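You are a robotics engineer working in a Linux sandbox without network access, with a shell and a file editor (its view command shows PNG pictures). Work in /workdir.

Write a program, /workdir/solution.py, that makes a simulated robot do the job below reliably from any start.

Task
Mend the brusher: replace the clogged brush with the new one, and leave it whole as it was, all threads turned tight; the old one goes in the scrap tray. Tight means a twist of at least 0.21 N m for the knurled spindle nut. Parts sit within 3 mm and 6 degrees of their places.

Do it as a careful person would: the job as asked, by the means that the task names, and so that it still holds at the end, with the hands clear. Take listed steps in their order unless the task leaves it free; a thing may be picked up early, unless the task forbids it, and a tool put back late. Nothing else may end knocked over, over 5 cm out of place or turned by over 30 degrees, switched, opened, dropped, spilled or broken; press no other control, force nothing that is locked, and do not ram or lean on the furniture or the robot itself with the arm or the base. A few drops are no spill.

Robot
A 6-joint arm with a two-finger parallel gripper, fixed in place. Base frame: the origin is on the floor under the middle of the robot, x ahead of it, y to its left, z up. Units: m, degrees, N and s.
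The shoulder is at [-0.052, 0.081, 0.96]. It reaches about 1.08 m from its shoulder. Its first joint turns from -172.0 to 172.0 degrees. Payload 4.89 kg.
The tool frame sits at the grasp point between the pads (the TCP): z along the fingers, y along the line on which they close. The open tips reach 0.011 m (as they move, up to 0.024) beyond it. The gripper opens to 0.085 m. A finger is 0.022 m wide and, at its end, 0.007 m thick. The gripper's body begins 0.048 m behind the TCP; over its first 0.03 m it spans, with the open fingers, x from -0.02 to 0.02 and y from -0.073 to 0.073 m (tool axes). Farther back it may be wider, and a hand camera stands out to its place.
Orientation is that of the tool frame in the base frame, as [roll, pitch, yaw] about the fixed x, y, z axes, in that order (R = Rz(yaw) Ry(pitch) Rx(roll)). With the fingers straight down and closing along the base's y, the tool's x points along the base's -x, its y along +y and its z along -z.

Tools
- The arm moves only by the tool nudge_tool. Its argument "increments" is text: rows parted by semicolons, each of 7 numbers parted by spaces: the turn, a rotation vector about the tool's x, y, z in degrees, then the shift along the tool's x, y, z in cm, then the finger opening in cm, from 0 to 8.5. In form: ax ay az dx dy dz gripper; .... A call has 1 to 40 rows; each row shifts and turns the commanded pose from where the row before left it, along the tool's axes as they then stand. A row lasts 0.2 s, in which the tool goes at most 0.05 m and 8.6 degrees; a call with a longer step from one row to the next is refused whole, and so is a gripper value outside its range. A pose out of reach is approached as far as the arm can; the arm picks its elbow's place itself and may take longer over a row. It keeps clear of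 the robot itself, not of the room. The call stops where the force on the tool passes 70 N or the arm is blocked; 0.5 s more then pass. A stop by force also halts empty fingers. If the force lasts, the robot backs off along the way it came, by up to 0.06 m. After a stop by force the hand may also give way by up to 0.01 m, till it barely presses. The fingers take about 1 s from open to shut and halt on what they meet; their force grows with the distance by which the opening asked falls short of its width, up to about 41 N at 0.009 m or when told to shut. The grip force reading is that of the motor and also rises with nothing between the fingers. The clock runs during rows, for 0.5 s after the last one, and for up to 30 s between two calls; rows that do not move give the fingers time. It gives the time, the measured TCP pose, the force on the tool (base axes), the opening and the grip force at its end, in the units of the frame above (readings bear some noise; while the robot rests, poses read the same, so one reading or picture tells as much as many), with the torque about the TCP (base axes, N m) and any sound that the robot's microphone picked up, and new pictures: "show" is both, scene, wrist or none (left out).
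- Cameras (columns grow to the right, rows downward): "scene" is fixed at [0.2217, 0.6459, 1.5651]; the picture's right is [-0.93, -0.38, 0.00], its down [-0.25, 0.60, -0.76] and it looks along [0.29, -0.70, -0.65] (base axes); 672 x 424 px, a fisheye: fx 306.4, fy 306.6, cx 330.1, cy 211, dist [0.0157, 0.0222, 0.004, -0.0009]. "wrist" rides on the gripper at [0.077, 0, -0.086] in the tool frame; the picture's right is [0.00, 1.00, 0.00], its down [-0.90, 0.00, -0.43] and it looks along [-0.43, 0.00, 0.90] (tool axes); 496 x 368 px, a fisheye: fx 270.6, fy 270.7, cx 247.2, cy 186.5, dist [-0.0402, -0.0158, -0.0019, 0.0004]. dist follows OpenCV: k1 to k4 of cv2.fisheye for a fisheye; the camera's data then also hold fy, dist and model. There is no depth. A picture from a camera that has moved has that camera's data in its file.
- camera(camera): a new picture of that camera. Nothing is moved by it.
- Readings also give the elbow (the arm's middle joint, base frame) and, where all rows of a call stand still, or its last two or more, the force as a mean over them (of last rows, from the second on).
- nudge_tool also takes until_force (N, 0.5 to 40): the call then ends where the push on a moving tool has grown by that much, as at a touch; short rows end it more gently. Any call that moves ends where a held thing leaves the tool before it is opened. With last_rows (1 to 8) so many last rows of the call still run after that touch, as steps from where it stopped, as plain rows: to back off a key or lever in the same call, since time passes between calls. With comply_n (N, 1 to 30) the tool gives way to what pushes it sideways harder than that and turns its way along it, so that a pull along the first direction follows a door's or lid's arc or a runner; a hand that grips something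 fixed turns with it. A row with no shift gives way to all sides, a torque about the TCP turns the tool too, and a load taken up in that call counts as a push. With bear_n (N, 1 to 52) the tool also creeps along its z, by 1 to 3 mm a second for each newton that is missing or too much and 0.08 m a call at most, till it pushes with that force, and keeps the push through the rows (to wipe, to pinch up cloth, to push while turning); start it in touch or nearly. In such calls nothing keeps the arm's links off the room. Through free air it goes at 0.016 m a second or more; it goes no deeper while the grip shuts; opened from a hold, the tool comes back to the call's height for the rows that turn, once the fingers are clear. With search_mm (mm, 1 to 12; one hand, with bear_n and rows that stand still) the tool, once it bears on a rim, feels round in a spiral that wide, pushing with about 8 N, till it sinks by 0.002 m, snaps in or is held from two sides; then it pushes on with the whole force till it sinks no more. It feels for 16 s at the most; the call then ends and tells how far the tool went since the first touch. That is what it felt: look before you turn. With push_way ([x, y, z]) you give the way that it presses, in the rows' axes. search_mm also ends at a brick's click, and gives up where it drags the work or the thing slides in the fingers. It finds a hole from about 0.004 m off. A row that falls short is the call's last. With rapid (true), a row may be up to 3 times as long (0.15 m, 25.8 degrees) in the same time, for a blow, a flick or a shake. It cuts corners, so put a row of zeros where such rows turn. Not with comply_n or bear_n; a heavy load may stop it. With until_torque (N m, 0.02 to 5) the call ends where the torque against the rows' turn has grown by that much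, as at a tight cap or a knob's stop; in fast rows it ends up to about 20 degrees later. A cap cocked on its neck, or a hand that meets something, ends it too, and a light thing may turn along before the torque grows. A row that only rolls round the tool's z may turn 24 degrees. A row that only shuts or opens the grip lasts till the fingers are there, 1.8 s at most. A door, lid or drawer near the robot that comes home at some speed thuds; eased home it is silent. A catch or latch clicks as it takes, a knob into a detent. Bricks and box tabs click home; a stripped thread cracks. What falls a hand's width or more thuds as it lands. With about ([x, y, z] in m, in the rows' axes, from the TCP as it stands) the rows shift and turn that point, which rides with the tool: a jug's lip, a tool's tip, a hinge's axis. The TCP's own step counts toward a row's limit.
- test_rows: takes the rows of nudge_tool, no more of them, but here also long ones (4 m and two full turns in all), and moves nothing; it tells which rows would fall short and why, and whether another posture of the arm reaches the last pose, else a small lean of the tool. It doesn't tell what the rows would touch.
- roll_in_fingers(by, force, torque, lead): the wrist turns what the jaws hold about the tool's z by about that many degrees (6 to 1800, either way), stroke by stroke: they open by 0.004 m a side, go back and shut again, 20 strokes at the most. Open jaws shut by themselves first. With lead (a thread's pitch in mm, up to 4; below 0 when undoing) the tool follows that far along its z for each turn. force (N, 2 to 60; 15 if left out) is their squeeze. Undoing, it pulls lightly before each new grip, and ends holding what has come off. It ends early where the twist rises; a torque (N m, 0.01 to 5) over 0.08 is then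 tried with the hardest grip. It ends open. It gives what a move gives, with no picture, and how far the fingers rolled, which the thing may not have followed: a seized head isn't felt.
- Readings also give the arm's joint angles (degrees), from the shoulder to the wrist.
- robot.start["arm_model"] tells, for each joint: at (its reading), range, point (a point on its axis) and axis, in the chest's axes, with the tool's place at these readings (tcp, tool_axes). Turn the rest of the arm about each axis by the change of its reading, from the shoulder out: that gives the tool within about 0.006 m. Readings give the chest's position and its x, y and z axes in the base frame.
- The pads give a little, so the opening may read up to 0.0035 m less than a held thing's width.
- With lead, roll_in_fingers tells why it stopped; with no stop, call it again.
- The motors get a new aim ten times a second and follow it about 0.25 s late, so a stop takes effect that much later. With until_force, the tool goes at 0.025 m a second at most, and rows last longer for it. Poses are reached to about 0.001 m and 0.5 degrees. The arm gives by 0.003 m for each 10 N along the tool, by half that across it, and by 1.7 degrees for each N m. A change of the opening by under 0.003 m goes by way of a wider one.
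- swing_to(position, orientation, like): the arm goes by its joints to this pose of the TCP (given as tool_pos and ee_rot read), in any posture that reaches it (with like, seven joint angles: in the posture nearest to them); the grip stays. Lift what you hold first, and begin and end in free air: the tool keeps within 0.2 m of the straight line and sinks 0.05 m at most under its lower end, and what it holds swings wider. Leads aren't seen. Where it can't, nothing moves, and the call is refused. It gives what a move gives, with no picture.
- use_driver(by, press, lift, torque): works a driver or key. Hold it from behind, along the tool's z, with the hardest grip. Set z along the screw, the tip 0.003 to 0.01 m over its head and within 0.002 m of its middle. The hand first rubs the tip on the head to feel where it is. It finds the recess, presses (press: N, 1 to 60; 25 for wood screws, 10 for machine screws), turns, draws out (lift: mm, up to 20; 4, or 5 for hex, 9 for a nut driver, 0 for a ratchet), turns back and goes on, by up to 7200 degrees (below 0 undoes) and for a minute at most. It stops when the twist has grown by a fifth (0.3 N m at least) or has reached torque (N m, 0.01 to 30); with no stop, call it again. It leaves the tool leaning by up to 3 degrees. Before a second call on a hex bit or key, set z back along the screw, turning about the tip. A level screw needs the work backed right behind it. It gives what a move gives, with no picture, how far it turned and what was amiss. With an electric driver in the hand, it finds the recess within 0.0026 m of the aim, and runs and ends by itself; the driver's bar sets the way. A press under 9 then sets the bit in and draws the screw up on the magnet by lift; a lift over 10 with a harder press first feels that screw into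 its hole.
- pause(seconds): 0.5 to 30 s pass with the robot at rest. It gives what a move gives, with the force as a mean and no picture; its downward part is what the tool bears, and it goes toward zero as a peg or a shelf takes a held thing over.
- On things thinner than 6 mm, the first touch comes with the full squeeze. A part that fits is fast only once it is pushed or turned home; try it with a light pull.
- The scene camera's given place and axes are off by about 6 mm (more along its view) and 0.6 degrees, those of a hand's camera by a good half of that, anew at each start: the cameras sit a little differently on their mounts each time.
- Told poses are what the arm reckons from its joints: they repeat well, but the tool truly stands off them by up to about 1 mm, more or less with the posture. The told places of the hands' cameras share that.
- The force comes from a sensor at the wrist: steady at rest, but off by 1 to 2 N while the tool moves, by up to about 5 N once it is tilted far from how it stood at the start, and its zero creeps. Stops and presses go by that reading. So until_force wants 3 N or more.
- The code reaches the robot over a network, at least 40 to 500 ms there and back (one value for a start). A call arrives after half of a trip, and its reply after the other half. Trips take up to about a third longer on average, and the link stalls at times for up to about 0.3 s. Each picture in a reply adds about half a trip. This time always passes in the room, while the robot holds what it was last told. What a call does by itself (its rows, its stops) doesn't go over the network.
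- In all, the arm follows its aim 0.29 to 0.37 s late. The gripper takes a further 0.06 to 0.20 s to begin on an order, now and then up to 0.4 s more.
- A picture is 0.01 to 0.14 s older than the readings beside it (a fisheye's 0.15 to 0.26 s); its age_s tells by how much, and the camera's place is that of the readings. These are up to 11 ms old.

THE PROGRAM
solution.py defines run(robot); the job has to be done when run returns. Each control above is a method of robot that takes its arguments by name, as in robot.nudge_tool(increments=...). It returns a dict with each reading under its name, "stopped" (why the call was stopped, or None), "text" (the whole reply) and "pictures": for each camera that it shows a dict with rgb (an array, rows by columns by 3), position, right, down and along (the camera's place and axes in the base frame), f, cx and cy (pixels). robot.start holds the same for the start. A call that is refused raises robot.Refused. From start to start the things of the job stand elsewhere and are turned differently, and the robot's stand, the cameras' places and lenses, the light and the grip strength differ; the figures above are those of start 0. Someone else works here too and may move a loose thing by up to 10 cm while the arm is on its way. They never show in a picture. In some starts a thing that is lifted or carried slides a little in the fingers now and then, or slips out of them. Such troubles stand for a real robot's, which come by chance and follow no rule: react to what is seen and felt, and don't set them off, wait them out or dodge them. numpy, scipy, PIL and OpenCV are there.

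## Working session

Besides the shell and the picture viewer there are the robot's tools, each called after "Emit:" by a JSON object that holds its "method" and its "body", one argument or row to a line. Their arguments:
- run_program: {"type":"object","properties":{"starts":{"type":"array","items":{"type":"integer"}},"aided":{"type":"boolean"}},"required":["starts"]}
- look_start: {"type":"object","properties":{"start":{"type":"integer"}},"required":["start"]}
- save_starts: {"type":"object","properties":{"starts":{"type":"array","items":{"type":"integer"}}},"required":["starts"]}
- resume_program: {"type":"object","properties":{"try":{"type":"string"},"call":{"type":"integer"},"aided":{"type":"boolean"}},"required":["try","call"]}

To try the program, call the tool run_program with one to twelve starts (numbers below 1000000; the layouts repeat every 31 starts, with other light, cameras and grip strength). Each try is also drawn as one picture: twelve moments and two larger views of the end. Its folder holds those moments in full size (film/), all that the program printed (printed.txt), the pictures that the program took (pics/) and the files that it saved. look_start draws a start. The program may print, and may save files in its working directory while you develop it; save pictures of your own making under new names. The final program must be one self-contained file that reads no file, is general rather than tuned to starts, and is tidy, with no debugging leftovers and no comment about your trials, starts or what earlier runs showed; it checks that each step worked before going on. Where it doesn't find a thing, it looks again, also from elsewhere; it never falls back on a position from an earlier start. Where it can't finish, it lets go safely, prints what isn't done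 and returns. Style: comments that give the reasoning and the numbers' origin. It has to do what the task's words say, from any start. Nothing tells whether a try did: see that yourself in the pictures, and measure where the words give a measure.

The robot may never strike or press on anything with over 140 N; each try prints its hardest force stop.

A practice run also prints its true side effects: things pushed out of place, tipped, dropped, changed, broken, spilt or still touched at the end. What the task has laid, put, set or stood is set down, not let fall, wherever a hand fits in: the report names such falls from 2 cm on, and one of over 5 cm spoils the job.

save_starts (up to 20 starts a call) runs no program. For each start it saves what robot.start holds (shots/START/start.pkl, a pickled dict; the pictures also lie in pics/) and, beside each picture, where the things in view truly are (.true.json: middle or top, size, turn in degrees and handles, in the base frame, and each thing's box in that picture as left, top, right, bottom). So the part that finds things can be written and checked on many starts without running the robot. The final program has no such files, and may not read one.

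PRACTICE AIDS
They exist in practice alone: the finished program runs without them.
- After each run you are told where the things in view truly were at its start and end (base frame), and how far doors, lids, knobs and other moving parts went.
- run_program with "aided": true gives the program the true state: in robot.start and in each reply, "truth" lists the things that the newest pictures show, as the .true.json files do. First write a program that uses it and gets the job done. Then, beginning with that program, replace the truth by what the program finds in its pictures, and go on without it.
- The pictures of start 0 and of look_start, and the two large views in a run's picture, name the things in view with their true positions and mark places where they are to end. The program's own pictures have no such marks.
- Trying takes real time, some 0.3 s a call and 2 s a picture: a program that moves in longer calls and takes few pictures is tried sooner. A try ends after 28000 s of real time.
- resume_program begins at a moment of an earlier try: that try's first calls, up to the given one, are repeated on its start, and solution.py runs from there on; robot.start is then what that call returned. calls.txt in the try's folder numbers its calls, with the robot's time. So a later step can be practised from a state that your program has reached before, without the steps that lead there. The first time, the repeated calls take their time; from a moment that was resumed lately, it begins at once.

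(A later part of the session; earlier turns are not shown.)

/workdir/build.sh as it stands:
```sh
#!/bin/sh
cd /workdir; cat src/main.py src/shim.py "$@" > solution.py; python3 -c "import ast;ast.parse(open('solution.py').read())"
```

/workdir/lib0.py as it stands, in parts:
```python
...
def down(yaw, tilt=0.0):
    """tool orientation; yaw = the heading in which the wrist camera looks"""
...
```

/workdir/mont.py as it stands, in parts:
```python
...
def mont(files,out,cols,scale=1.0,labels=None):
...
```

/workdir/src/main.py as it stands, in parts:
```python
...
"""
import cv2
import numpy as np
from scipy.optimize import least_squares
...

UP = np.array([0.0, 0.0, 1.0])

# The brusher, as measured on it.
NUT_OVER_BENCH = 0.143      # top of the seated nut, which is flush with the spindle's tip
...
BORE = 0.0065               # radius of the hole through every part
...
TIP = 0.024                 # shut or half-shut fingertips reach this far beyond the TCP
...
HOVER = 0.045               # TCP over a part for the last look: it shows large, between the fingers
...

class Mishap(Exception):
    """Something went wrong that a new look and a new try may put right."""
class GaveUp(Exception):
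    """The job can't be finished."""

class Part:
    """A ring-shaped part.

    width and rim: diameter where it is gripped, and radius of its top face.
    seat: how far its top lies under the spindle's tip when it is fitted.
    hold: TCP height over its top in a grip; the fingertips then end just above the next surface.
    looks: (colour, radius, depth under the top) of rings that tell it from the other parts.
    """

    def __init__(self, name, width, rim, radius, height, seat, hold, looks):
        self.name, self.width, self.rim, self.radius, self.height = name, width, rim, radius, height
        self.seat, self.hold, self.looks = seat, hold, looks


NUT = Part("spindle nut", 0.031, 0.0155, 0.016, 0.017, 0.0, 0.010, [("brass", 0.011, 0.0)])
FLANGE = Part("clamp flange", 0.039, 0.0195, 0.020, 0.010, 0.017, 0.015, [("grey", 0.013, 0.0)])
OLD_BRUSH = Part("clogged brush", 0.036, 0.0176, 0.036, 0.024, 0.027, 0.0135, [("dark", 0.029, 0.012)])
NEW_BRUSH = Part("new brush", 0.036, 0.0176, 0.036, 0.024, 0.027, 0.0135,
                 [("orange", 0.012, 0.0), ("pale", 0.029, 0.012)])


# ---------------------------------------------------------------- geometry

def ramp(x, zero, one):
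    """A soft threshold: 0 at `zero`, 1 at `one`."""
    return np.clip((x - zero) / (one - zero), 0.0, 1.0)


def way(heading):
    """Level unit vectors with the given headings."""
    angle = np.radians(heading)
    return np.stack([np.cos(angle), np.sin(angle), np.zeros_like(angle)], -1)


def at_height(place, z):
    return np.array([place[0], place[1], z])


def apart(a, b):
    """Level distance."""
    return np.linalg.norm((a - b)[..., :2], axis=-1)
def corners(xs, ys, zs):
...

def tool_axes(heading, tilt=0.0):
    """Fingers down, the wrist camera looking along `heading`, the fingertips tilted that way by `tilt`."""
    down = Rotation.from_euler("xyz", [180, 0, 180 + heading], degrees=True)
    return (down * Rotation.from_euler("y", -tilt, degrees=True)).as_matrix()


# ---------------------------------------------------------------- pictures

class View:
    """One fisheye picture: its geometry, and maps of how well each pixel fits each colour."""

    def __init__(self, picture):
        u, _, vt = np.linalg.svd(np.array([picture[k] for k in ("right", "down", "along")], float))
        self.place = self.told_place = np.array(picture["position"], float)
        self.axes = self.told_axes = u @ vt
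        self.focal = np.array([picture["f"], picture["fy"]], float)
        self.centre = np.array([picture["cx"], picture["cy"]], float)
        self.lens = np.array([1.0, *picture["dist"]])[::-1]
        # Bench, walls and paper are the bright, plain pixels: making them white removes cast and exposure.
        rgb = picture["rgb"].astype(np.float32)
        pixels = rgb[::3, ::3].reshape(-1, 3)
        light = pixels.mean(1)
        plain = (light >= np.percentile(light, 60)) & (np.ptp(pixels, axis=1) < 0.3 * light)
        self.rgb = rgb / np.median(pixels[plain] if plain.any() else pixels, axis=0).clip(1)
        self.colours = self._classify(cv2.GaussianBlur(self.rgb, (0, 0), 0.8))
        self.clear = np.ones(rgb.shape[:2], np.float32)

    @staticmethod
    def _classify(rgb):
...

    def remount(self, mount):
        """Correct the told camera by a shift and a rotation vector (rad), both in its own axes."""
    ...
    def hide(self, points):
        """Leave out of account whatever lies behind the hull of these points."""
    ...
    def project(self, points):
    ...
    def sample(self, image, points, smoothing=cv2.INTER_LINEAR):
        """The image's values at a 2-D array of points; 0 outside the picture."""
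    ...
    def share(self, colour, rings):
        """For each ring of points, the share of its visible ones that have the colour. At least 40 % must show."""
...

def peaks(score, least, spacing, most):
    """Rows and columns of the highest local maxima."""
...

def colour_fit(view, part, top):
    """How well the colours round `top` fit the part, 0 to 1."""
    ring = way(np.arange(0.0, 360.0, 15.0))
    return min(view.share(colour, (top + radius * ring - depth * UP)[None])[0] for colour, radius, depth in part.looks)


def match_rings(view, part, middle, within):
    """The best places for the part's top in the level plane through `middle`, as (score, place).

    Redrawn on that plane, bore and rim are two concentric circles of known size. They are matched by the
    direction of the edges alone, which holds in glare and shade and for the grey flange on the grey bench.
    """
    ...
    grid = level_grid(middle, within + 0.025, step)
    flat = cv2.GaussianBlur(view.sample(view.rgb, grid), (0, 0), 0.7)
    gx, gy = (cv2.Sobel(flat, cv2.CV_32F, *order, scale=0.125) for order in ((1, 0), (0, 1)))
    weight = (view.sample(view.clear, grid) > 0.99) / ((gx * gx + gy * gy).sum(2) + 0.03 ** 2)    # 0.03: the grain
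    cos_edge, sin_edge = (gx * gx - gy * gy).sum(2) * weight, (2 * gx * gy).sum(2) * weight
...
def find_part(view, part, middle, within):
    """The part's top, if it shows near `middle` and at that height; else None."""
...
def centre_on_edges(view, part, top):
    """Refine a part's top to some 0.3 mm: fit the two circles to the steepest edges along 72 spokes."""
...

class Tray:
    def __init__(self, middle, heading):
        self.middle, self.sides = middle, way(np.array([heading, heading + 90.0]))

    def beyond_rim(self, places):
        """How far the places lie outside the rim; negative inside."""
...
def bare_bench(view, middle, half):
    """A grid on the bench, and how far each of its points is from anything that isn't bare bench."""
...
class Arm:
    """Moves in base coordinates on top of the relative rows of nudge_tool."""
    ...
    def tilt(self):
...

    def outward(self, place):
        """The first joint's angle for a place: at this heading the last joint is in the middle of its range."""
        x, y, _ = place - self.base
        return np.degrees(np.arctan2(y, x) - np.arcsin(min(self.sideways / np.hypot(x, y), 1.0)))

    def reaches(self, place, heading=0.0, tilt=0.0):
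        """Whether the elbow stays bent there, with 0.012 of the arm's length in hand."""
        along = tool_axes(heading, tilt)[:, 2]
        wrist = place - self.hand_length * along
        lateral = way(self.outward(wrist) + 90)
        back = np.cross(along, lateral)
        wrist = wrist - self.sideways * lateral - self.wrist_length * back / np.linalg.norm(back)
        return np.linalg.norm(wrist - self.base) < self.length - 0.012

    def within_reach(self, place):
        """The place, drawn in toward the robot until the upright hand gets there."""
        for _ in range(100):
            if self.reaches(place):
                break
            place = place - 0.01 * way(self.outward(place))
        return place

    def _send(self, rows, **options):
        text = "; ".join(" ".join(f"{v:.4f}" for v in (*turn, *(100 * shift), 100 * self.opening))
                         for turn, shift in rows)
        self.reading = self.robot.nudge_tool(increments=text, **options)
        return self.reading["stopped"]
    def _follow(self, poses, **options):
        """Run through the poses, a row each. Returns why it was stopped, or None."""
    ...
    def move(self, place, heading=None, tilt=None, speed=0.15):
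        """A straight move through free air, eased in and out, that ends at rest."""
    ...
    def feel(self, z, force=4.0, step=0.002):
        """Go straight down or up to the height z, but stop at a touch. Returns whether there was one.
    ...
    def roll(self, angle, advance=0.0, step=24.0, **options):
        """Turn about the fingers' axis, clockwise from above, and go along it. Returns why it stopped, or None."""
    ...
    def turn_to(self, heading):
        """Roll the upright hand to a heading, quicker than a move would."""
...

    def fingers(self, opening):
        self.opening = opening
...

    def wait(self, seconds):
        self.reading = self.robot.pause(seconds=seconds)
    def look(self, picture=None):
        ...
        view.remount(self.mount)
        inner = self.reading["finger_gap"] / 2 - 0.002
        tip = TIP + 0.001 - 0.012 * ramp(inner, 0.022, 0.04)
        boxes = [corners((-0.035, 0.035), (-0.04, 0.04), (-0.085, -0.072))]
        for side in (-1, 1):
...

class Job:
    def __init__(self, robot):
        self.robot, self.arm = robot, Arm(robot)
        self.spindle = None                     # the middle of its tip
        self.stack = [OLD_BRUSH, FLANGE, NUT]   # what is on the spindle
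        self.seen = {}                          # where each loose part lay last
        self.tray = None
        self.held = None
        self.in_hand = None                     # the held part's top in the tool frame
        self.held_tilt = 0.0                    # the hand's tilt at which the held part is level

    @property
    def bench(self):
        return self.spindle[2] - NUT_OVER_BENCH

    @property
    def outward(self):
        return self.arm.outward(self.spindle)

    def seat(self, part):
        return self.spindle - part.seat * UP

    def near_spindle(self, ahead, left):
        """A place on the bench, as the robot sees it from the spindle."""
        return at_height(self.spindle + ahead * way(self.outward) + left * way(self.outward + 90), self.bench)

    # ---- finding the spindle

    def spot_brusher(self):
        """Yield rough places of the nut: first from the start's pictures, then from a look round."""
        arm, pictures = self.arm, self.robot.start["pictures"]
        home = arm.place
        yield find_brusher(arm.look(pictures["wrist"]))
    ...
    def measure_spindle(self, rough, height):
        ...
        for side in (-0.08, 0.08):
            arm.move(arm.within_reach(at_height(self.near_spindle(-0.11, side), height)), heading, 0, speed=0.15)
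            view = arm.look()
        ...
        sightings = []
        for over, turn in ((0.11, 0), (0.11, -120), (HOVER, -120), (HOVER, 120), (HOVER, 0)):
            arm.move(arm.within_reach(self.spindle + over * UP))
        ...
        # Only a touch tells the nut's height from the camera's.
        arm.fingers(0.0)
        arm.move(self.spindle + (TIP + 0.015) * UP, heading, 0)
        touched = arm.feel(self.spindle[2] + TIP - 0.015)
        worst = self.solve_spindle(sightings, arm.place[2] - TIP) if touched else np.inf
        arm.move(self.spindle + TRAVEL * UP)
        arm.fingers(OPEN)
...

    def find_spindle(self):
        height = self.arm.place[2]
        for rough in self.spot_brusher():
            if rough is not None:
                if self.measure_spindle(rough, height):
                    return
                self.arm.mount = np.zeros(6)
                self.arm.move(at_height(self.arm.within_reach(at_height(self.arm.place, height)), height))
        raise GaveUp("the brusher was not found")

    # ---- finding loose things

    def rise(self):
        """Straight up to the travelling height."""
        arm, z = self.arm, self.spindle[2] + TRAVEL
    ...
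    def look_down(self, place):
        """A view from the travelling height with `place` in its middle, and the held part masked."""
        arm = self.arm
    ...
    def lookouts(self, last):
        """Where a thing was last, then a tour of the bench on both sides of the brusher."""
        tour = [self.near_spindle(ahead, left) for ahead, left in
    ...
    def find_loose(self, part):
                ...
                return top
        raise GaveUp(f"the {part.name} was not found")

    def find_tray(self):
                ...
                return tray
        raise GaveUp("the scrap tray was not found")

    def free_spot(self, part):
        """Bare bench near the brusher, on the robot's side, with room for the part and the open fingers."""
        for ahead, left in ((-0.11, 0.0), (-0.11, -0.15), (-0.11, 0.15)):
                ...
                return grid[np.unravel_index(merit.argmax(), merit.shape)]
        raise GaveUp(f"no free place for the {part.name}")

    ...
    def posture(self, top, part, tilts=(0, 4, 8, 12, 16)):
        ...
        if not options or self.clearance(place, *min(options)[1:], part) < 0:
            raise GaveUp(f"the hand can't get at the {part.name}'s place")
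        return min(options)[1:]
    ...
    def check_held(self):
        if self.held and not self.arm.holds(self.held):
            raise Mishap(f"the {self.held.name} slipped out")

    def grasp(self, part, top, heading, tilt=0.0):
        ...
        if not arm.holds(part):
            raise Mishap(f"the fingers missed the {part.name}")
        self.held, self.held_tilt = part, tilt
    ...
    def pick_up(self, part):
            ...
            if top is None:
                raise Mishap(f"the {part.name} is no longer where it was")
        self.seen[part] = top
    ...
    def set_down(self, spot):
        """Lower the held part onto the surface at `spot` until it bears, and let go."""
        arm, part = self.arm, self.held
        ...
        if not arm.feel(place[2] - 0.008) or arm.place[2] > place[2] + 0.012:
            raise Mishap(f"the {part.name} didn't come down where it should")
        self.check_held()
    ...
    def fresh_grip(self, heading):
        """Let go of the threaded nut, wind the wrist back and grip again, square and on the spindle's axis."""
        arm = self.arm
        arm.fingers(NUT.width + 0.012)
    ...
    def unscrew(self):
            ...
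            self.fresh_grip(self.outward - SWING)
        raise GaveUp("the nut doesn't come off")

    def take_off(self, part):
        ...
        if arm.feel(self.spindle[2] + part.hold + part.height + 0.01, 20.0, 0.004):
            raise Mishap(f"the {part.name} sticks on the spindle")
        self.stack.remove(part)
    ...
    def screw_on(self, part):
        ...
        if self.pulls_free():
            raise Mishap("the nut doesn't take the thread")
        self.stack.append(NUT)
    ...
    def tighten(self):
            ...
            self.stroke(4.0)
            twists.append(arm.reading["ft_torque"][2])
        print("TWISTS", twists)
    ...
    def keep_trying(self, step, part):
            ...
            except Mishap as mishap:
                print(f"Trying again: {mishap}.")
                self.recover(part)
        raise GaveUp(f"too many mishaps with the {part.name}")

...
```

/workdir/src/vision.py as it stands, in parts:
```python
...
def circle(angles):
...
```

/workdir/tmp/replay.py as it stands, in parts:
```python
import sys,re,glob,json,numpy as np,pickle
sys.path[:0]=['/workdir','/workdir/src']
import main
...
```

```bash
cd /workdir && cp src/main.py src/main_v2.py && python3 - <<'EOF'
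s=open('src/main.py').read()
a=s.index('class Part:'); b=s.index('# ---------------------------------------------------------------- geometry')
s=s[:a]+'''class Part:
    """A ring-shaped part.

    seat: how far its top lies under the spindle's tip when it is fitted.
    rights: the greatest lean from which it falls back on its foot.
    shape: its cylinders from the top down, as (radius, length, colour).
    """

    def __init__(self, name, seat, rights, shape):
        self.name, self.seat, self.rights = name, seat, rights
        self.radii, self.lengths = np.array([cylinder[:2] for cylinder in shape]).T
        self.colours = [cylinder[2] for cylinder in shape]
        self.rim, self.radius, self.height = self.radii[0], self.radii.max(), self.lengths.sum()
        self.offsets = (self.height + self.lengths) / 2 - self.lengths.cumsum()    # of their middles from the part's

    def extents(self, axis):
        """How far each cylinder reaches above and below its own middle."""
        rise = np.minimum(abs(axis[..., 2:]), 1.0)
        return self.lengths / 2 * rise + self.radii * np.sqrt(1 - rise ** 2)

    def below(self, axis):
        """How far the part reaches below its middle."""
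        return (self.extents(axis) - self.offsets * axis[..., 2:]).max(-1)

    def upright(self, top):
        return Pose(top - self.height / 2 * UP, UP)

    def top(self, pose):
        return pose.middle + self.height / 2 * pose.axis


Pose = namedtuple("Pose", "middle axis")    # of a part; the axis points out of its top face

NUT = Part("spindle nut", 0.0, 35, [(0.0155, 0.012, "brass"), (0.0105, 0.005, "brass")])
FLANGE = Part("clamp flange", 0.017, 60, [(0.0195, 0.010, "grey")])
OLD_BRUSH = Part("clogged brush", 0.027, 68, [(0.0176, 0.012, None), (0.0355, 0.010, "dark"), (0.0176, 0.002, None)])
NEW_BRUSH = Part("new brush", 0.027, 68, [(0.0176, 0.012, "orange"), (0.0355, 0.010, "pale"), (0.0176, 0.002, "orange")])


'''+s[b:]
s=s.replace('import cv2\n','from collections import namedtuple\n\nimport cv2\n')
s=s.replace('''def at_height(place, z):''','''def unit(vectors):
    return vectors / (np.linalg.norm(vectors, axis=-1, keepdims=True) + 1e-12)


def lean(axis):
    """The angle between an axis and the upright."""
    return np.degrees(np.arccos(np.clip(axis[..., 2], -1.0, 1.0)))


def at_height(place, z):''')
a=s.index('def colour_fit'); b=s.index('def match_rings')
s=s[:a]+'''def colour_fit(view, part, top):
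    """How well the colours that the upright part shows from above fit the picture round `top`, 0 to 1."""
    ring, inner, fit = way(np.arange(0.0, 360.0, 15.0)), BORE, 1.0
    for radius, depth, colour in zip(part.radii, part.lengths.cumsum() - part.lengths, part.colours):
        if colour and radius > inner:
            fit = min(fit, view.share(colour, (top + (0.45 * inner + 0.55 * radius) * ring - depth * UP)[None])[0])
        inner = radius
    return fit


'''+s[b:]
open('src/main.py','w').write(s)
EOF
cat > tmp/gen.py <<'EOF'
import sys; sys.path[:0]=['/workdir','/workdir/src']
from main import *

def edge_maps(view, blur):
    flat = cv2.GaussianBlur(view.rgb, (0, 0), 0.7)
    gx, gy = (cv2.Sobel(flat, cv2.CV_32F, *order, scale=0.125) for order in ((1, 0), (0, 1)))
    energy = (gx * gx + gy * gy).sum(2) + 0.03 ** 2
    weight = 1 / np.sqrt(energy * cv2.dilate(energy, np.ones((5, 5), np.uint8)))
    m = np.dstack([(gx * gx - gy * gy).sum(2) * weight, (2 * gx * gy).sum(2) * weight])
    return cv2.GaussianBlur(m, (0, 0), blur) if blur else m

def surface(part):
    """rows: x,y,z, tangent, kind (-1 edge, else cylinder index)"""
    ring = way(np.arange(7.5, 360.0, 15.0)); tangent = np.cross(UP, ring)
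    edges, tangents, patches = [], [], []
    for k,(radius, length, offset) in enumerate(zip(part.radii, part.lengths, part.offsets)):
        for side in (-1, 1):
            face = (offset + side * length / 2) * UP
            edges += [radius * ring + face]; tangents += [tangent]
            n=int(length/0.003)+1
            edges += [side*radius*np.array([0,1,0]) + (offset+((np.arange(n)+.5)/n-.5)*length)[:,None]*UP]; tangents+=[np.tile(UP,(n,1))]
            patches += [(part.colours[k], np.vstack([(radius - 0.004) * ring[::2] + face, radius*ring[side>0::4]+offset*UP]))]
    for side in (-1,1):
        edges += [BORE*ring[::2]+side*part.height/2*UP]; tangents+=[tangent[::2]]
    return np.vstack(edges), np.vstack(tangents), patches

def shows(part, points, eye):
    """points M×3 in local frame, eye N×3 -> N×M"""
    sight = eye[:, None] - points
    nearest = -(points[:, :2] * sight[..., :2]).sum(-1) / ((sight[..., :2] ** 2).sum(-1)+1e-12)
    free = True
    for radius, length, offset in zip(part.radii - 0.0004, part.lengths / 2 - 0.0002, part.offsets):
        a, b = ((offset + side * length - points[:, 2]) / sight[..., 2] for side in (-1, 1))
        enter, leave = np.maximum(np.minimum(a, b), 0), np.maximum(a, b)
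        t = np.clip(nearest, enter, np.maximum(leave,enter))
        free &= (leave <= enter) | (np.hypot(points[:,0]+t*sight[...,0],points[:,1]+t*sight[...,1]) > radius)
    return free

def pose_fit(view, maps, part, middles, axes, detail=False):
    edges, tangents, patches = surface(part)
    to_eye = view.place - middles
    y = unit(np.cross(axes, to_eye)); frames = np.stack([np.cross(y, axes), y, axes], 1)
    eye = (frames @ to_eye[..., None])[..., 0]
    pts = middles[:, None] + edges @ frames
    uv = view.project(pts).astype(np.float32); d = view.project(pts + 0.001 * tangents @ frames) - uv
    doubled = 2 * np.arctan2(d[..., 1], d[..., 0])
    e = cv2.remap(maps, uv[..., 0], uv[..., 1], cv2.INTER_LINEAR)
    seen = shows(part, edges, eye) * cv2.remap(view.clear, uv[..., 0], uv[..., 1], cv2.INTER_LINEAR)
    resp = -(e[..., 0] * np.cos(doubled) + e[..., 1] * np.sin(doubled))
    match = (resp * seen).sum(1) / (seen.sum(1) + 0.1 * len(edges))
    hits = total = 0
    for colour, points in patches:
        if colour:
            pts = middles[:, None] + points @ frames
            s = shows(part, points, eye) * view.sample(view.clear, pts)
            hits = hits + (s * view.sample(view.colours[colour], pts)).sum(1); total = total + s.sum(1)
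    col = hits / (total + 1)
    if detail: return uv, seen, resp, match, col
    return np.maximum(match,0) * np.minimum(1.4 * col, 1)

def fit_pose(views, part, pose, spread=0.006, wobble=1.0, count=500, rounds=9):
    rng = np.random.default_rng(0)
    middles, axes = pose.middle[None], pose.axis[None]
    for shrink in 0.72 ** np.arange(rounds):
        maps = [edge_maps(v, 2.5*shrink) for v in views]
        parents = rng.integers(len(middles), size=count)
        flip = rng.choice([1,1,1,-1], size=(count,1))
        middles = np.vstack([middles, middles[parents] + (1-flip)*part.offsets[part.radii.argmax()]*axes[parents]*rng.uniform(0,1,(count,1))+ spread * shrink * rng.normal(size=(count, 3))])
        axes = np.vstack([axes, unit(flip*axes[parents] + wobble * shrink**1.5 * rng.normal(size=(count, 3)))])
        score = np.mean([pose_fit(v, m, part, middles, axes) for v, m in zip(views, maps)], 0)
        best = np.argsort(-score)[:count // 25]
        middles, axes = middles[best], axes[best]
    return score[best[0]], Pose(middles[0], axes[0])

def draw(view, part, pose, half=45, z=4):
    uv, seen, resp, match, col = pose_fit(view, edge_maps(view,0), part, pose.middle[None], pose.axis[None], True)
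    c = view.project(pose.middle).round().astype(int)
    M = np.float32([[z,0,z*(half-c[0])],[0,z,z*(half-c[1])]])
    im = cv2.warpAffine(np.clip(view.rgb*150,0,255).astype(np.uint8), M, (2*half*z,2*half*z), flags=cv2.INTER_CUBIC)
    for p,s in zip(uv[0],seen[0]):
        if s>.5: cv2.circle(im, tuple(int(round(v)) for v in (p-c+half)*z), 1, (0,0,255), -1)
    return im
EOF
cat > tmp/t10.py <<'EOF'
from replay import *
from gen import *
import time
ims=[];lab=[]
for run,part,calls,truth in (('015_start2',NUT,(102,104,106),[0.652,0.42,0.755]),('016_start13',NEW_BRUSH,(160,162,165),[0.974,0.142,0.752]),('016_start4',NEW_BRUSH,(186,),[0.804,0.39,0.755])):
    vs=[f['get']() for f in frames(run) if f['call'] in calls]
    t=time.time()
    sc,p=fit_pose(vs,part,Pose(np.array(truth)+[0.003,-0.003,0.004],UP))
    print(run,len(vs),round(sc,2),np.round((p.middle-truth)*1000,1),np.round(p.axis,2),lean(p.axis).round(1),time.time()-t)
    for v in vs:
        ims.append(draw(v,part,p)); lab.append(run)
        sc1,p1=fit_pose([v],part,Pose(np.array(truth)+[0.003,-0.003,0.004],UP))
        print('   ',round(sc1,2),np.round((p1.middle-truth)*1000,1),np.round(p1.axis,2),lean(p1.axis).round(1))
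mont(ims,'m.png',4,1,lab)
EOF
cd tmp && sed -i 's/^PARTS=.*/PARTS={p.name:p for p in (NUT,FLANGE,OLD_BRUSH,NEW_BRUSH)}/' replay.py && python3 t10.py
```

```text
015_start2 3 0.28 [ 1.2  0.3 -6.1] [ 0.54 -0.53 -0.65] 130.8 0.9276535511016846
    0.33 [  1.2   2.4 -12.3] [ 0.49 -0.49 -0.72] 136.2
    0.33 [-9.3 -6.9 16. ] [ 0.64 -0.5  -0.59] 126.0
    0.3 [ 1.7 -1.1  6.6] [ 0.44 -0.61 -0.66] 131.3
016_start13 3 0.55 [ 0.  -0.3 -1.6] [ 0.01  0.05 -1.  ] 177.4 1.1801493167877197
    0.62 [ 1.4 -1.5 -4.8] [ 0.05  0.02 -1.  ] 177.1
    0.65 [ 1.5 -0.3 -4.4] [ 0.03  0.05 -1.  ] 176.6
    0.47 [ 0.   0.2 -1.3] [-0.    0.04 -1.  ] 177.5
016_start4 1 0.54 [ 1.7 -0.5 -3.1] [ 0.11 -0.11  0.99] 8.7 0.4001908302307129
    0.54 [ 1.7 -0.5 -3.1] [ 0.11 -0.11  0.99] 8.7
```

View /workdir/tmp/m.png

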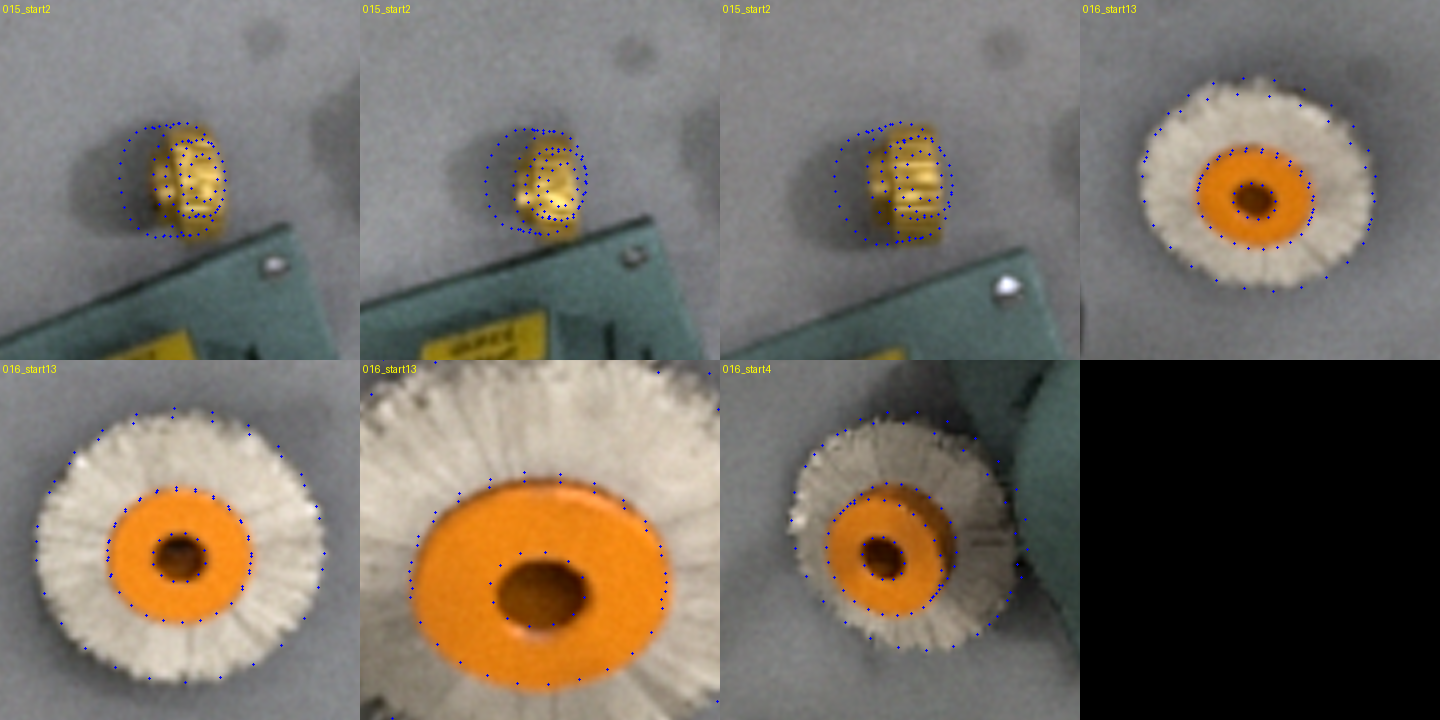

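```bash
cd /workdir/tmp && cat > gen.py <<'EOF'
import sys; sys.path[:0]=['/workdir','/workdir/src']
from main import *

def edge_maps(view, blur):
    flat = cv2.GaussianBlur(view.rgb, (0, 0), 0.7)
    gx, gy = (cv2.Sobel(flat, cv2.CV_32F, *order, scale=0.125) for order in ((1, 0), (0, 1)))
    energy = (gx * gx + gy * gy).sum(2) + 0.03 ** 2
    weight = 1 / np.sqrt(energy * cv2.dilate(energy, np.ones((5, 5), np.uint8)))
    m = np.dstack([(gx * gx - gy * gy).sum(2) * weight, (2 * gx * gy).sum(2) * weight])
    return cv2.GaussianBlur(m, (0, 0), blur) if blur else m

RING = way(np.arange(7.5, 360.0, 15.0))
def wire(radius, length, offset):
    """edge points of a cylinder seen from +x, and the directions"""
    n=int(length/0.003)+1
    along=(offset+((np.arange(n)+.5)/n-.5)*length)[:,None]*UP
    pts=[radius*RING+(offset+side*length/2)*UP for side in (-1,1)]+[along+[0,side*radius,0] for side in (-1,1)]
    return np.vstack(pts), np.vstack([np.cross(UP,RING)]*2+[np.tile(UP,(2*n,1))])

def pierced(cyls, points, eye, both=False):
    """points M×3 in local frame, eye N×3 -> N×M"""
    sight = eye[:, None] - points
    nearest = -(points[:, :2] * sight[..., :2]).sum(-1) / ((sight[..., :2] ** 2).sum(-1)+1e-12)
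    hit = np.zeros(sight.shape[:2],bool)
    for radius, length, offset in cyls:
        a, b = ((offset + side * (length/2-0.0002) - points[:, 2]) / sight[..., 2] for side in (-1, 1))
        enter, leave = np.maximum(np.minimum(a, b), -1 if both else 0), np.maximum(a, b)
        t = np.minimum(np.maximum(nearest, enter), leave)
        hit |= (leave > enter) & (np.hypot(points[:,0]+t*sight[...,0],points[:,1]+t*sight[...,1]) < radius-0.0004)
    return hit

def pose_fit(view, maps, part, middles, axes, detail=False):
    cyls=list(zip(part.radii,part.lengths,part.offsets))
    ws=[wire(*c) for c in cyls]+[tuple(a[:48:2] for a in wire(BORE,part.height,0))]
    edges,tangents=(np.vstack(a) for a in zip(*ws))
    to_eye = view.place - middles
    y = unit(np.cross(axes, to_eye)); frames = np.stack([np.cross(y, axes), y, axes], 1)
    eye = (frames @ to_eye[..., None])[..., 0]
    pts = middles[:, None] + edges @ frames
    uv = view.project(pts).astype(np.float32); d = view.project(pts + 0.001 * tangents @ frames) - uv
    doubled = 2 * np.arctan2(d[..., 1], d[..., 0])
    e = cv2.remap(maps, uv[..., 0], uv[..., 1], cv2.INTER_LINEAR)
    seen = ~pierced(cyls, edges, eye) * cv2.remap(view.clear, uv[..., 0], uv[..., 1], cv2.INTER_LINEAR)
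    resp = -(e[..., 0] * np.cos(doubled) + e[..., 1] * np.sin(doubled))
    match = (resp * seen).sum(1) / (seen.sum(1) + 0.1 * len(edges))
    col=1
    def share(colour,points,counts):
        pts = middles[:, None] + points @ frames
        s = counts * view.sample(view.clear, pts)
        return (s * view.sample(view.colours[colour], pts)).sum(1)/(s.sum(1)+1)
    for colour in set(part.colours)-{None}:
        own=[c for c,k in zip(cyls,part.colours) if k==colour]; others=[c for c in cyls if c not in own]
        core=np.vstack([wire(r-0.002,max(l-0.003,0),o)[0] for r,l,o in own])
        col=col*share(colour,core,~pierced(others,core,eye))
        if colour not in ('grey','pale'):
            halo=np.vstack([wire(r+0.002,l+0.004,o)[0] for r,l,o in own])
            col=col*(1-share(colour,halo,~pierced(own,halo,eye,True)))
    if detail: return uv, seen, resp, match, col
    return np.maximum(match,0) * col**2

def fit_pose(views, part, pose, spread=0.006, wobble=1.0, count=500, rounds=9):
    rng = np.random.default_rng(0)
    middles, axes = pose.middle[None], pose.axis[None]
    for shrink in 0.72 ** np.arange(rounds):
        maps = [edge_maps(v, 2.5*shrink) for v in views]
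        parents = rng.integers(len(middles), size=count)
        flip = rng.choice([1,1,1,-1], size=(count,1))
        middles = np.vstack([middles, middles[parents] + (1-flip)*part.offsets[part.radii.argmax()]*axes[parents]*rng.uniform(0,1,(count,1))+ spread * shrink * rng.normal(size=(count, 3))])
        axes = np.vstack([axes, unit(flip*axes[parents] + wobble * shrink**1.5 * rng.normal(size=(count, 3)))])
        score = np.mean([pose_fit(v, m, part, middles, axes) for v, m in zip(views, maps)], 0)
        best = np.argsort(-score)[:count // 25]
        middles, axes = middles[best], axes[best]
    return score[best[0]], Pose(middles[0], axes[0])

def draw(view, part, pose, half=45, z=4):
    uv, seen, resp, match, col = pose_fit(view, edge_maps(view,0), part, pose.middle[None], pose.axis[None], True)
    c = view.project(pose.middle).round().astype(int)
    M = np.float32([[z,0,z*(half-c[0])],[0,z,z*(half-c[1])]])
    im = cv2.warpAffine(np.clip(view.rgb*150,0,255).astype(np.uint8), M, (2*half*z,2*half*z), flags=cv2.INTER_CUBIC)
    for p,s in zip(uv[0],seen[0]):
        if s>.5: cv2.circle(im, tuple(int(round(v)) for v in (p-c+half)*z), 1, (0,0,255), -1)
    cv2.putText(im,f'{match[0]:.2f} {col[0]:.2f}',(5,2*half*z-5),0,0.5,(0,255,0))
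    return im
EOF
python3 t10.py
```

```text
015_start2 3 0.26 [ 0.6  1.3 -1.6] [-0.49  0.87 -0.02] 90.9 1.154867172241211
    0.17 [-0.9 -0.4  2.7] [ 0.6  -0.44 -0.67] 131.9
    0.29 [ 2.1  2.1 -3.7] [-0.47  0.88  0.  ] 90.0
    0.29 [0.7 1.4 2.7] [-0.47  0.88  0.03] 88.3
016_start13 3 0.42 [-1.9 -0.4  1.1] [-0.04  0.03 -1.  ] 177.1 1.4439291954040527
    0.48 [-4.5 -0.3  2.7] [-0.04  0.02 -1.  ] 177.3
    0.51 [ 2.5 -1.1  2.2] [ 0.33 -0.08 -0.94] 159.8
    0.4 [-3.7 -1.2  3.6] [-0.05 -0.06 -1.  ] 175.4
016_start4 1 0.31 [ 1.5 -3.5  4.2] [-0.39  0.36  0.85] 32.3 0.46063232421875
    0.31 [ 1.5 -3.5  4.2] [-0.39  0.36  0.85] 32.3
```

View /workdir/tmp/m.png

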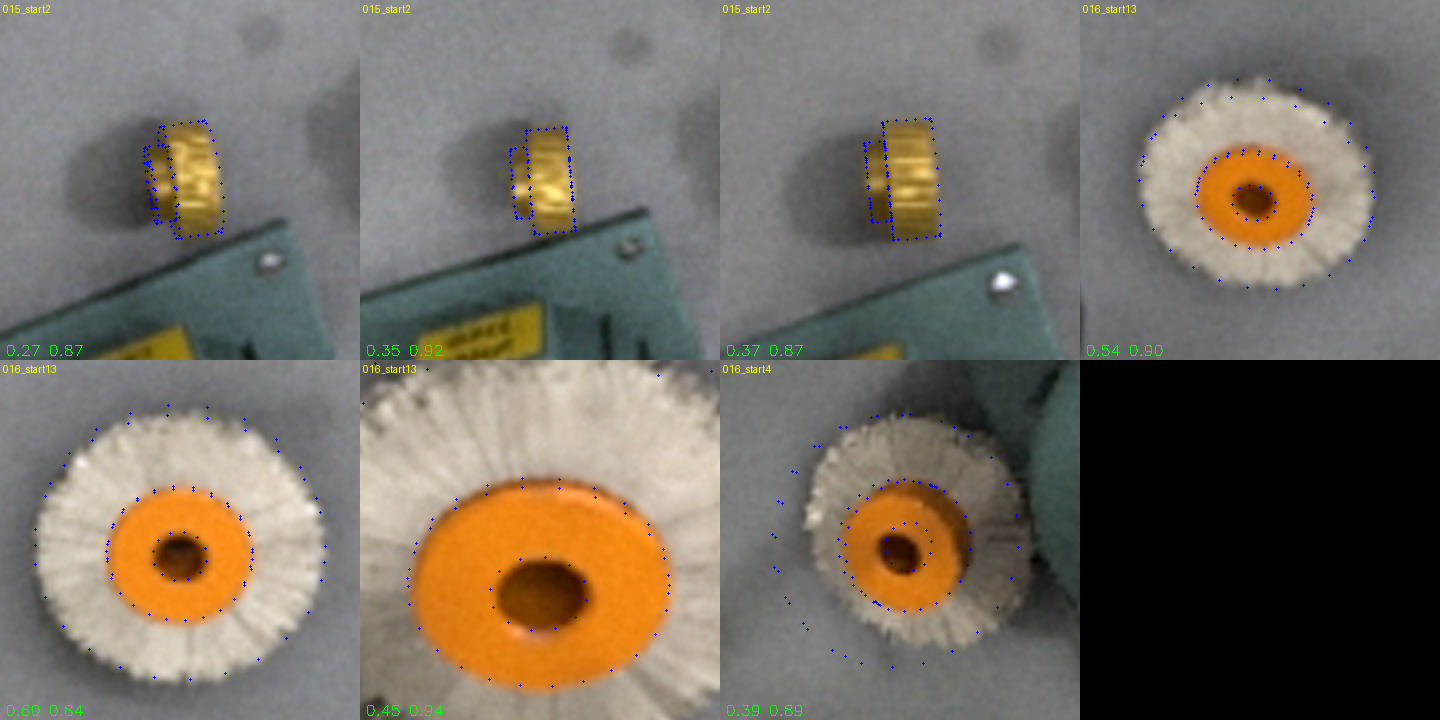

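```bash
cd /workdir && python3 - <<'EOF'
s=open('src/main.py').read()

# ---------- head
a=s.index('# The brusher, as measured on it.'); b=s.index('class Mishap')
s=s[:a]+'''# The workplace, as measured on it.
NUT_OVER_BENCH = 0.143      # top of the seated nut, which is flush with the spindle's tip
PITCH = 0.00175             # M12, right-hand
THREAD = 0.009              # how far the nut rises before it comes off
BORE = 0.0065               # radius of the hole through every part
TRAY_SIZE = np.array([0.14, 0.12])
TRAY_HEIGHT = 0.03
TRAY_FLOOR = 0.004

# The hand.
OPEN = 0.085
SQUEEZE = 0.013             # the grip is hardest from 0.009 short of the width, and the pads give 0.0035
PLAY = 0.016                # the fingers pass a part this much wider than it is
BITE = 0.008                # the fingertips reach this far past the middle of what they grip
TRAVEL = 0.06               # TCP over the spindle's tip: a held brush then clears it by 0.02
SWING = 150                 # a stroke runs between these readings of the last joint, whose range is 170

Pose = namedtuple("Pose", "middle axis")                  # of a part; the axis points out of its top face
Grip = namedtuple("Grip", "place heading tilt width")     # of the hand on a part


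'''+s[b:]
a=s.index('class Part:'); b=s.index('# ---------------------------------------------------------------- geometry')
s=s[:a]+'''class Part:
    """A ring-shaped part.

    seat: how far its top lies under the spindle's tip when it is fitted.
    rights: the greatest lean from which it falls back on its foot.
    shape: its cylinders from the top down, as (radius, length, colour).
    either_way: it doesn't matter which face is up.
    """

    def __init__(self, name, seat, rights, shape, either_way=False):
        self.name, self.seat, self.rights, self.either_way = name, seat, rights, either_way
        self.radii, self.lengths = np.array([cylinder[:2] for cylinder in shape]).T
        self.colours = [cylinder[2] for cylinder in shape]
        self.rim, self.radius, self.height = self.radii[0], self.radii.max(), self.lengths.sum()
        self.offsets = (self.height + self.lengths) / 2 - self.lengths.cumsum()    # of their middles from the part's
        self.cylinders = list(zip(self.radii, self.lengths, self.offsets))

    def extents(self, axis):
        """How far each cylinder reaches above and below its own middle."""
        rise = np.minimum(abs(axis[..., 2:]), 1.0)
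        return self.lengths / 2 * rise + self.radii * np.sqrt(1 - rise ** 2)

    def below(self, axis):
        """How far the part reaches below its middle."""
        return (self.extents(axis) - self.offsets * axis[..., 2:]).max(-1)

    def upright(self, top):
        return Pose(top - self.height / 2 * UP, UP)

    def top(self, pose):
        return pose.middle + self.height / 2 * pose.axis


NUT = Part("spindle nut", 0.0, 35, [(0.0155, 0.012, "brass"), (0.0105, 0.005, "brass")])
FLANGE = Part("clamp flange", 0.017, 60, [(0.0195, 0.010, "grey")], either_way=True)
OLD_BRUSH = Part("clogged brush", 0.027, 68, [(0.0176, 0.012, None), (0.0355, 0.010, "dark"), (0.0176, 0.002, None)],
                 either_way=True)
NEW_BRUSH = Part("new brush", 0.027, 68, [(0.0176, 0.012, "orange"), (0.0355, 0.010, "pale"), (0.0176, 0.002, "orange")])


'''+s[b:]

a=s.index('def tool_axes'); b=s.index('# ---------------------------------------------------------------- pictures')
s=s[:a]+'''def tool_axes(heading, tilt=0.0):
    """Fingers down, the wrist camera looking along `heading`, the fingertips tilted that way by `tilt`."""
    ahead, angle = way(heading), np.radians(tilt)[..., None]
    across, along = np.cross(UP, ahead), np.sin(angle) * ahead - np.cos(angle) * UP
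    return np.stack([np.cross(across, along), across, along], -1)


def tip_length(gap):
    """How far the fingertips reach beyond the TCP. They swing on links, from 0.024 when shut to 0.011 when open."""
    return np.sqrt(0.0571 ** 2 - (gap / 2 - 0.005) ** 2) - 0.0325


def fingertips(width):
    """The fingertips' corners in the tool frame, as they close on a width."""
    return corners((-0.011, 0.011), (-width / 2 - 0.007, width / 2 + 0.007), (tip_length(width),))


def hand_outline(gap):
    """Points on the hand behind the fingertips, in the tool frame."""
    half, tip, ring = gap / 2, tip_length(gap), way(np.arange(0.0, 360.0, 30.0))
    return np.vstack([corners((-0.011, 0.011), (-half - 0.016, half + 0.016), (tip - 0.03,)),       # fingers
                      corners((-0.02, 0.02), (-half - 0.028, half + 0.028), (tip - 0.052,)),        # knuckles
                      corners((-0.02, 0.02), np.linspace(-0.073, 0.073, 7), (-0.048,)),             # linkage
                      corners((0.065, 0.088), (-0.025, 0.0, 0.025), (-0.085,)),                     # camera
                      0.045 * ring - 0.08 * UP, 0.06 * ring - 0.13 * UP])                           # housing


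'''+s[b:]

# ---------- general pose finder
a=s.index('class Tray:')
s=s[:a]+'''def wire_frame(radius, length, offset):
    """Points on the edges of a cylinder on the z axis, seen from the side of +x, and the edges' directions."""
    ring, count = way(np.arange(7.5, 360.0, 15.0)), int(length / 0.003) + 1
    flank = (offset + ((np.arange(count) + 0.5) / count - 0.5) * length)[:, None] * UP
    points = [radius * ring + (offset + side * length / 2) * UP for side in (-1, 1)]
    points += [flank + [0.0, side * radius, 0.0] for side in (-1, 1)]
    return np.vstack(points), np.vstack([np.cross(UP, ring)] * 2 + [np.tile(UP, (2 * count, 1))])


def pierces(cylinders, points, eyes, behind=False):
    """For each eye and point: whether the line of sight meets a cylinder before the point, or also behind it."""
    sight = eyes[:, None] - points
    nearest = -(points[:, :2] * sight[..., :2]).sum(-1) / ((sight[..., :2] ** 2).sum(-1) + 1e-12)
    hit = np.zeros(nearest.shape, bool)
    for radius, length, offset in cylinders:    # shrunk a little, so that points on them don't count
        ends = [(offset + side * (length / 2 - 0.0002) - points[:, 2]) / (sight[..., 2] + 1e-12) for side in (-1, 1)]
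        enter, leave = np.maximum(np.minimum(*ends), -1.0 * behind), np.maximum(*ends)
        closest = points[:, :2] + np.minimum(np.maximum(nearest, enter), leave)[..., None] * sight[..., :2]
        hit |= (leave > enter) & (np.hypot(closest[..., 0], closest[..., 1]) < radius - 0.0004)
    return hit


def pose_fit(view, part, middles, axes, blur):
    """How well each pose fits the picture, 0 to 1: edges where the part's visible edges are, its colour just
    inside its outline and not just outside. The edges alone would be drawn to shadows and to the knurl's glints."""
    across = unit(np.cross(axes, view.place - middles))
    frames = np.stack([np.cross(across, axes), across, axes], 1)    # z is the part's axis, x points to the camera
    eyes = (frames @ (view.place - middles)[..., None])[..., 0]

    def placed(points):
        return middles[:, None] + points @ frames

    def share(colour, cylinders, margin, hidden):
        points = np.vstack([wire_frame(r + margin, max(length + 2 * margin, 0), offset)[0] for r, length, offset in cylinders])
        seen = ~hidden(points) * view.sample(view.clear, placed(points))
        return (seen * view.sample(view.colours[colour], placed(points))).sum(1) / (seen.sum(1) + 1)

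    wires = [wire_frame(*cylinder) for cylinder in part.cylinders] + [[a[:48:2] for a in wire_frame(BORE, part.height, 0)]]
    points, directions = (np.vstack(a) for a in zip(*wires))
    step = view.project(placed(points + 0.001 * directions)) - view.project(placed(points))
    doubled = 2 * np.arctan2(step[..., 1], step[..., 0])
    edges = view.sample(cv2.GaussianBlur(view.edges, (0, 0), blur), placed(points))
    seen = ~pierces(part.cylinders, points, eyes) * view.sample(view.clear, placed(points))
    along = -(edges[..., 0] * np.cos(doubled) + edges[..., 1] * np.sin(doubled))
    fit = np.maximum((along * seen).sum(1), 0) / (seen.sum(1) + 0.1 * len(points))
    for colour in set(part.colours) - {None}:
        own = [cylinder for cylinder, its in zip(part.cylinders, part.colours) if its == colour]
        others = [cylinder for cylinder in part.cylinders if cylinder not in own]
        fit *= share(colour, own, -0.002, lambda points: pierces(others, points, eyes)) ** 2
        if colour not in ("grey", "pale"):    # the bench has these too
            fit *= (1 - share(colour, own, 0.002, lambda points: pierces(own, points, eyes, behind=True))) ** 2
    return fit


def find_pose(views, part, middle, axes=None, tries=600):
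    """The pose within some 0.01 of `middle` that fits all views best, as (score, pose).

    Rival guesses, one for each axis (26 all round, if none is given), each move to the mean of their best
    random variants. From round to round the variants get finer and the weakest rivals drop out.
    """
    if axes is None:
        axes = unit(np.delete(corners(*[(-1.0, 0.0, 1.0)] * 3), 13, axis=0))
    rivals, random = np.array([[*middle, *axis] for axis in axes]), np.random.default_rng(0)
    for shrink in 0.8 ** np.arange(13):
        count = tries // len(rivals)
        variants = rivals[:, None] + shrink * np.repeat([0.004, 0.2], 3) * random.normal(size=(len(rivals), count, 6))
        flat = variants.reshape(-1, 6)
        scores = np.mean([pose_fit(view, part, flat[:, :3], unit(flat[:, 3:]), 2.5 * shrink) for view in views], 0)
        scores = scores.reshape(len(rivals), count)
        best = np.arange(len(rivals))[:, None], np.argsort(-scores)[:, :count // 12 + 2]
        merits = scores[best].mean(1)
        rivals = variants[best].mean(1)[np.argsort(-merits)[:int(0.74 * len(rivals) + 0.5)]]
        rivals[:, 3:] = unit(rivals[:, 3:])
    return merits.max(), Pose(rivals[0, :3], rivals[0, 3:])


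'''+s[a:]

s=s.replace('''    def remount(self, mount):''','''    @cached_property
    def edges(self):
        """The gradient at twice its angle, so that its sign drops out; of length 1 on the ridge of any clear edge."""
        gx, gy = gradients(self.rgb)
        energy = (gx * gx + gy * gy).sum(2) + GRAIN ** 2
        weight = 1 / np.sqrt(energy * cv2.dilate(energy, np.ones((5, 5), np.uint8)))
        return np.dstack([(gx * gx - gy * gy).sum(2) * weight, (2 * gx * gy).sum(2) * weight])

    def remount(self, mount):''')
s=s.replace('''def peaks(score''','''def gradients(image):
    smooth = cv2.GaussianBlur(image, (0, 0), 0.7)
    return [cv2.Sobel(smooth, cv2.CV_32F, *order, scale=0.125) for order in ((1, 0), (0, 1))]


def peaks(score''')
s=s.replace('''    flat = cv2.GaussianBlur(view.sample(view.rgb, grid), (0, 0), 0.7)
    gx, gy = (cv2.Sobel(flat, cv2.CV_32F, *order, scale=0.125) for order in ((1, 0), (0, 1)))
''','''    gx, gy = gradients(view.sample(view.rgb, grid))
''').replace("+ 0.03 ** 2)    # 0.03: the grain","+ GRAIN ** 2)")
s=s.replace("UP = np.array([0.0, 0.0, 1.0])\n","UP = np.array([0.0, 0.0, 1.0])\nGRAIN = 0.03                # of the pictures, as a gradient in shares of white per pixel\n")
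s=s.replace('from collections import namedtuple\n','from collections import namedtuple\nfrom functools import cached_property\n')
s=s.replace('''        self.middle, self.sides = middle, way(np.array([heading, heading + 90.0]))
''','''        self.middle, self.sides = middle, way(np.array([heading, heading + 90.0]))
        self.floor = middle + TRAY_FLOOR * UP
''')

# ---------- arm
a=s.index('    def outward(self, place):'); b=s.index('    def _send(')
s=s[:a]+'''    def outward(self, place):
        """The first joint's angle for a place: at this heading the last joint is in the middle of its range."""
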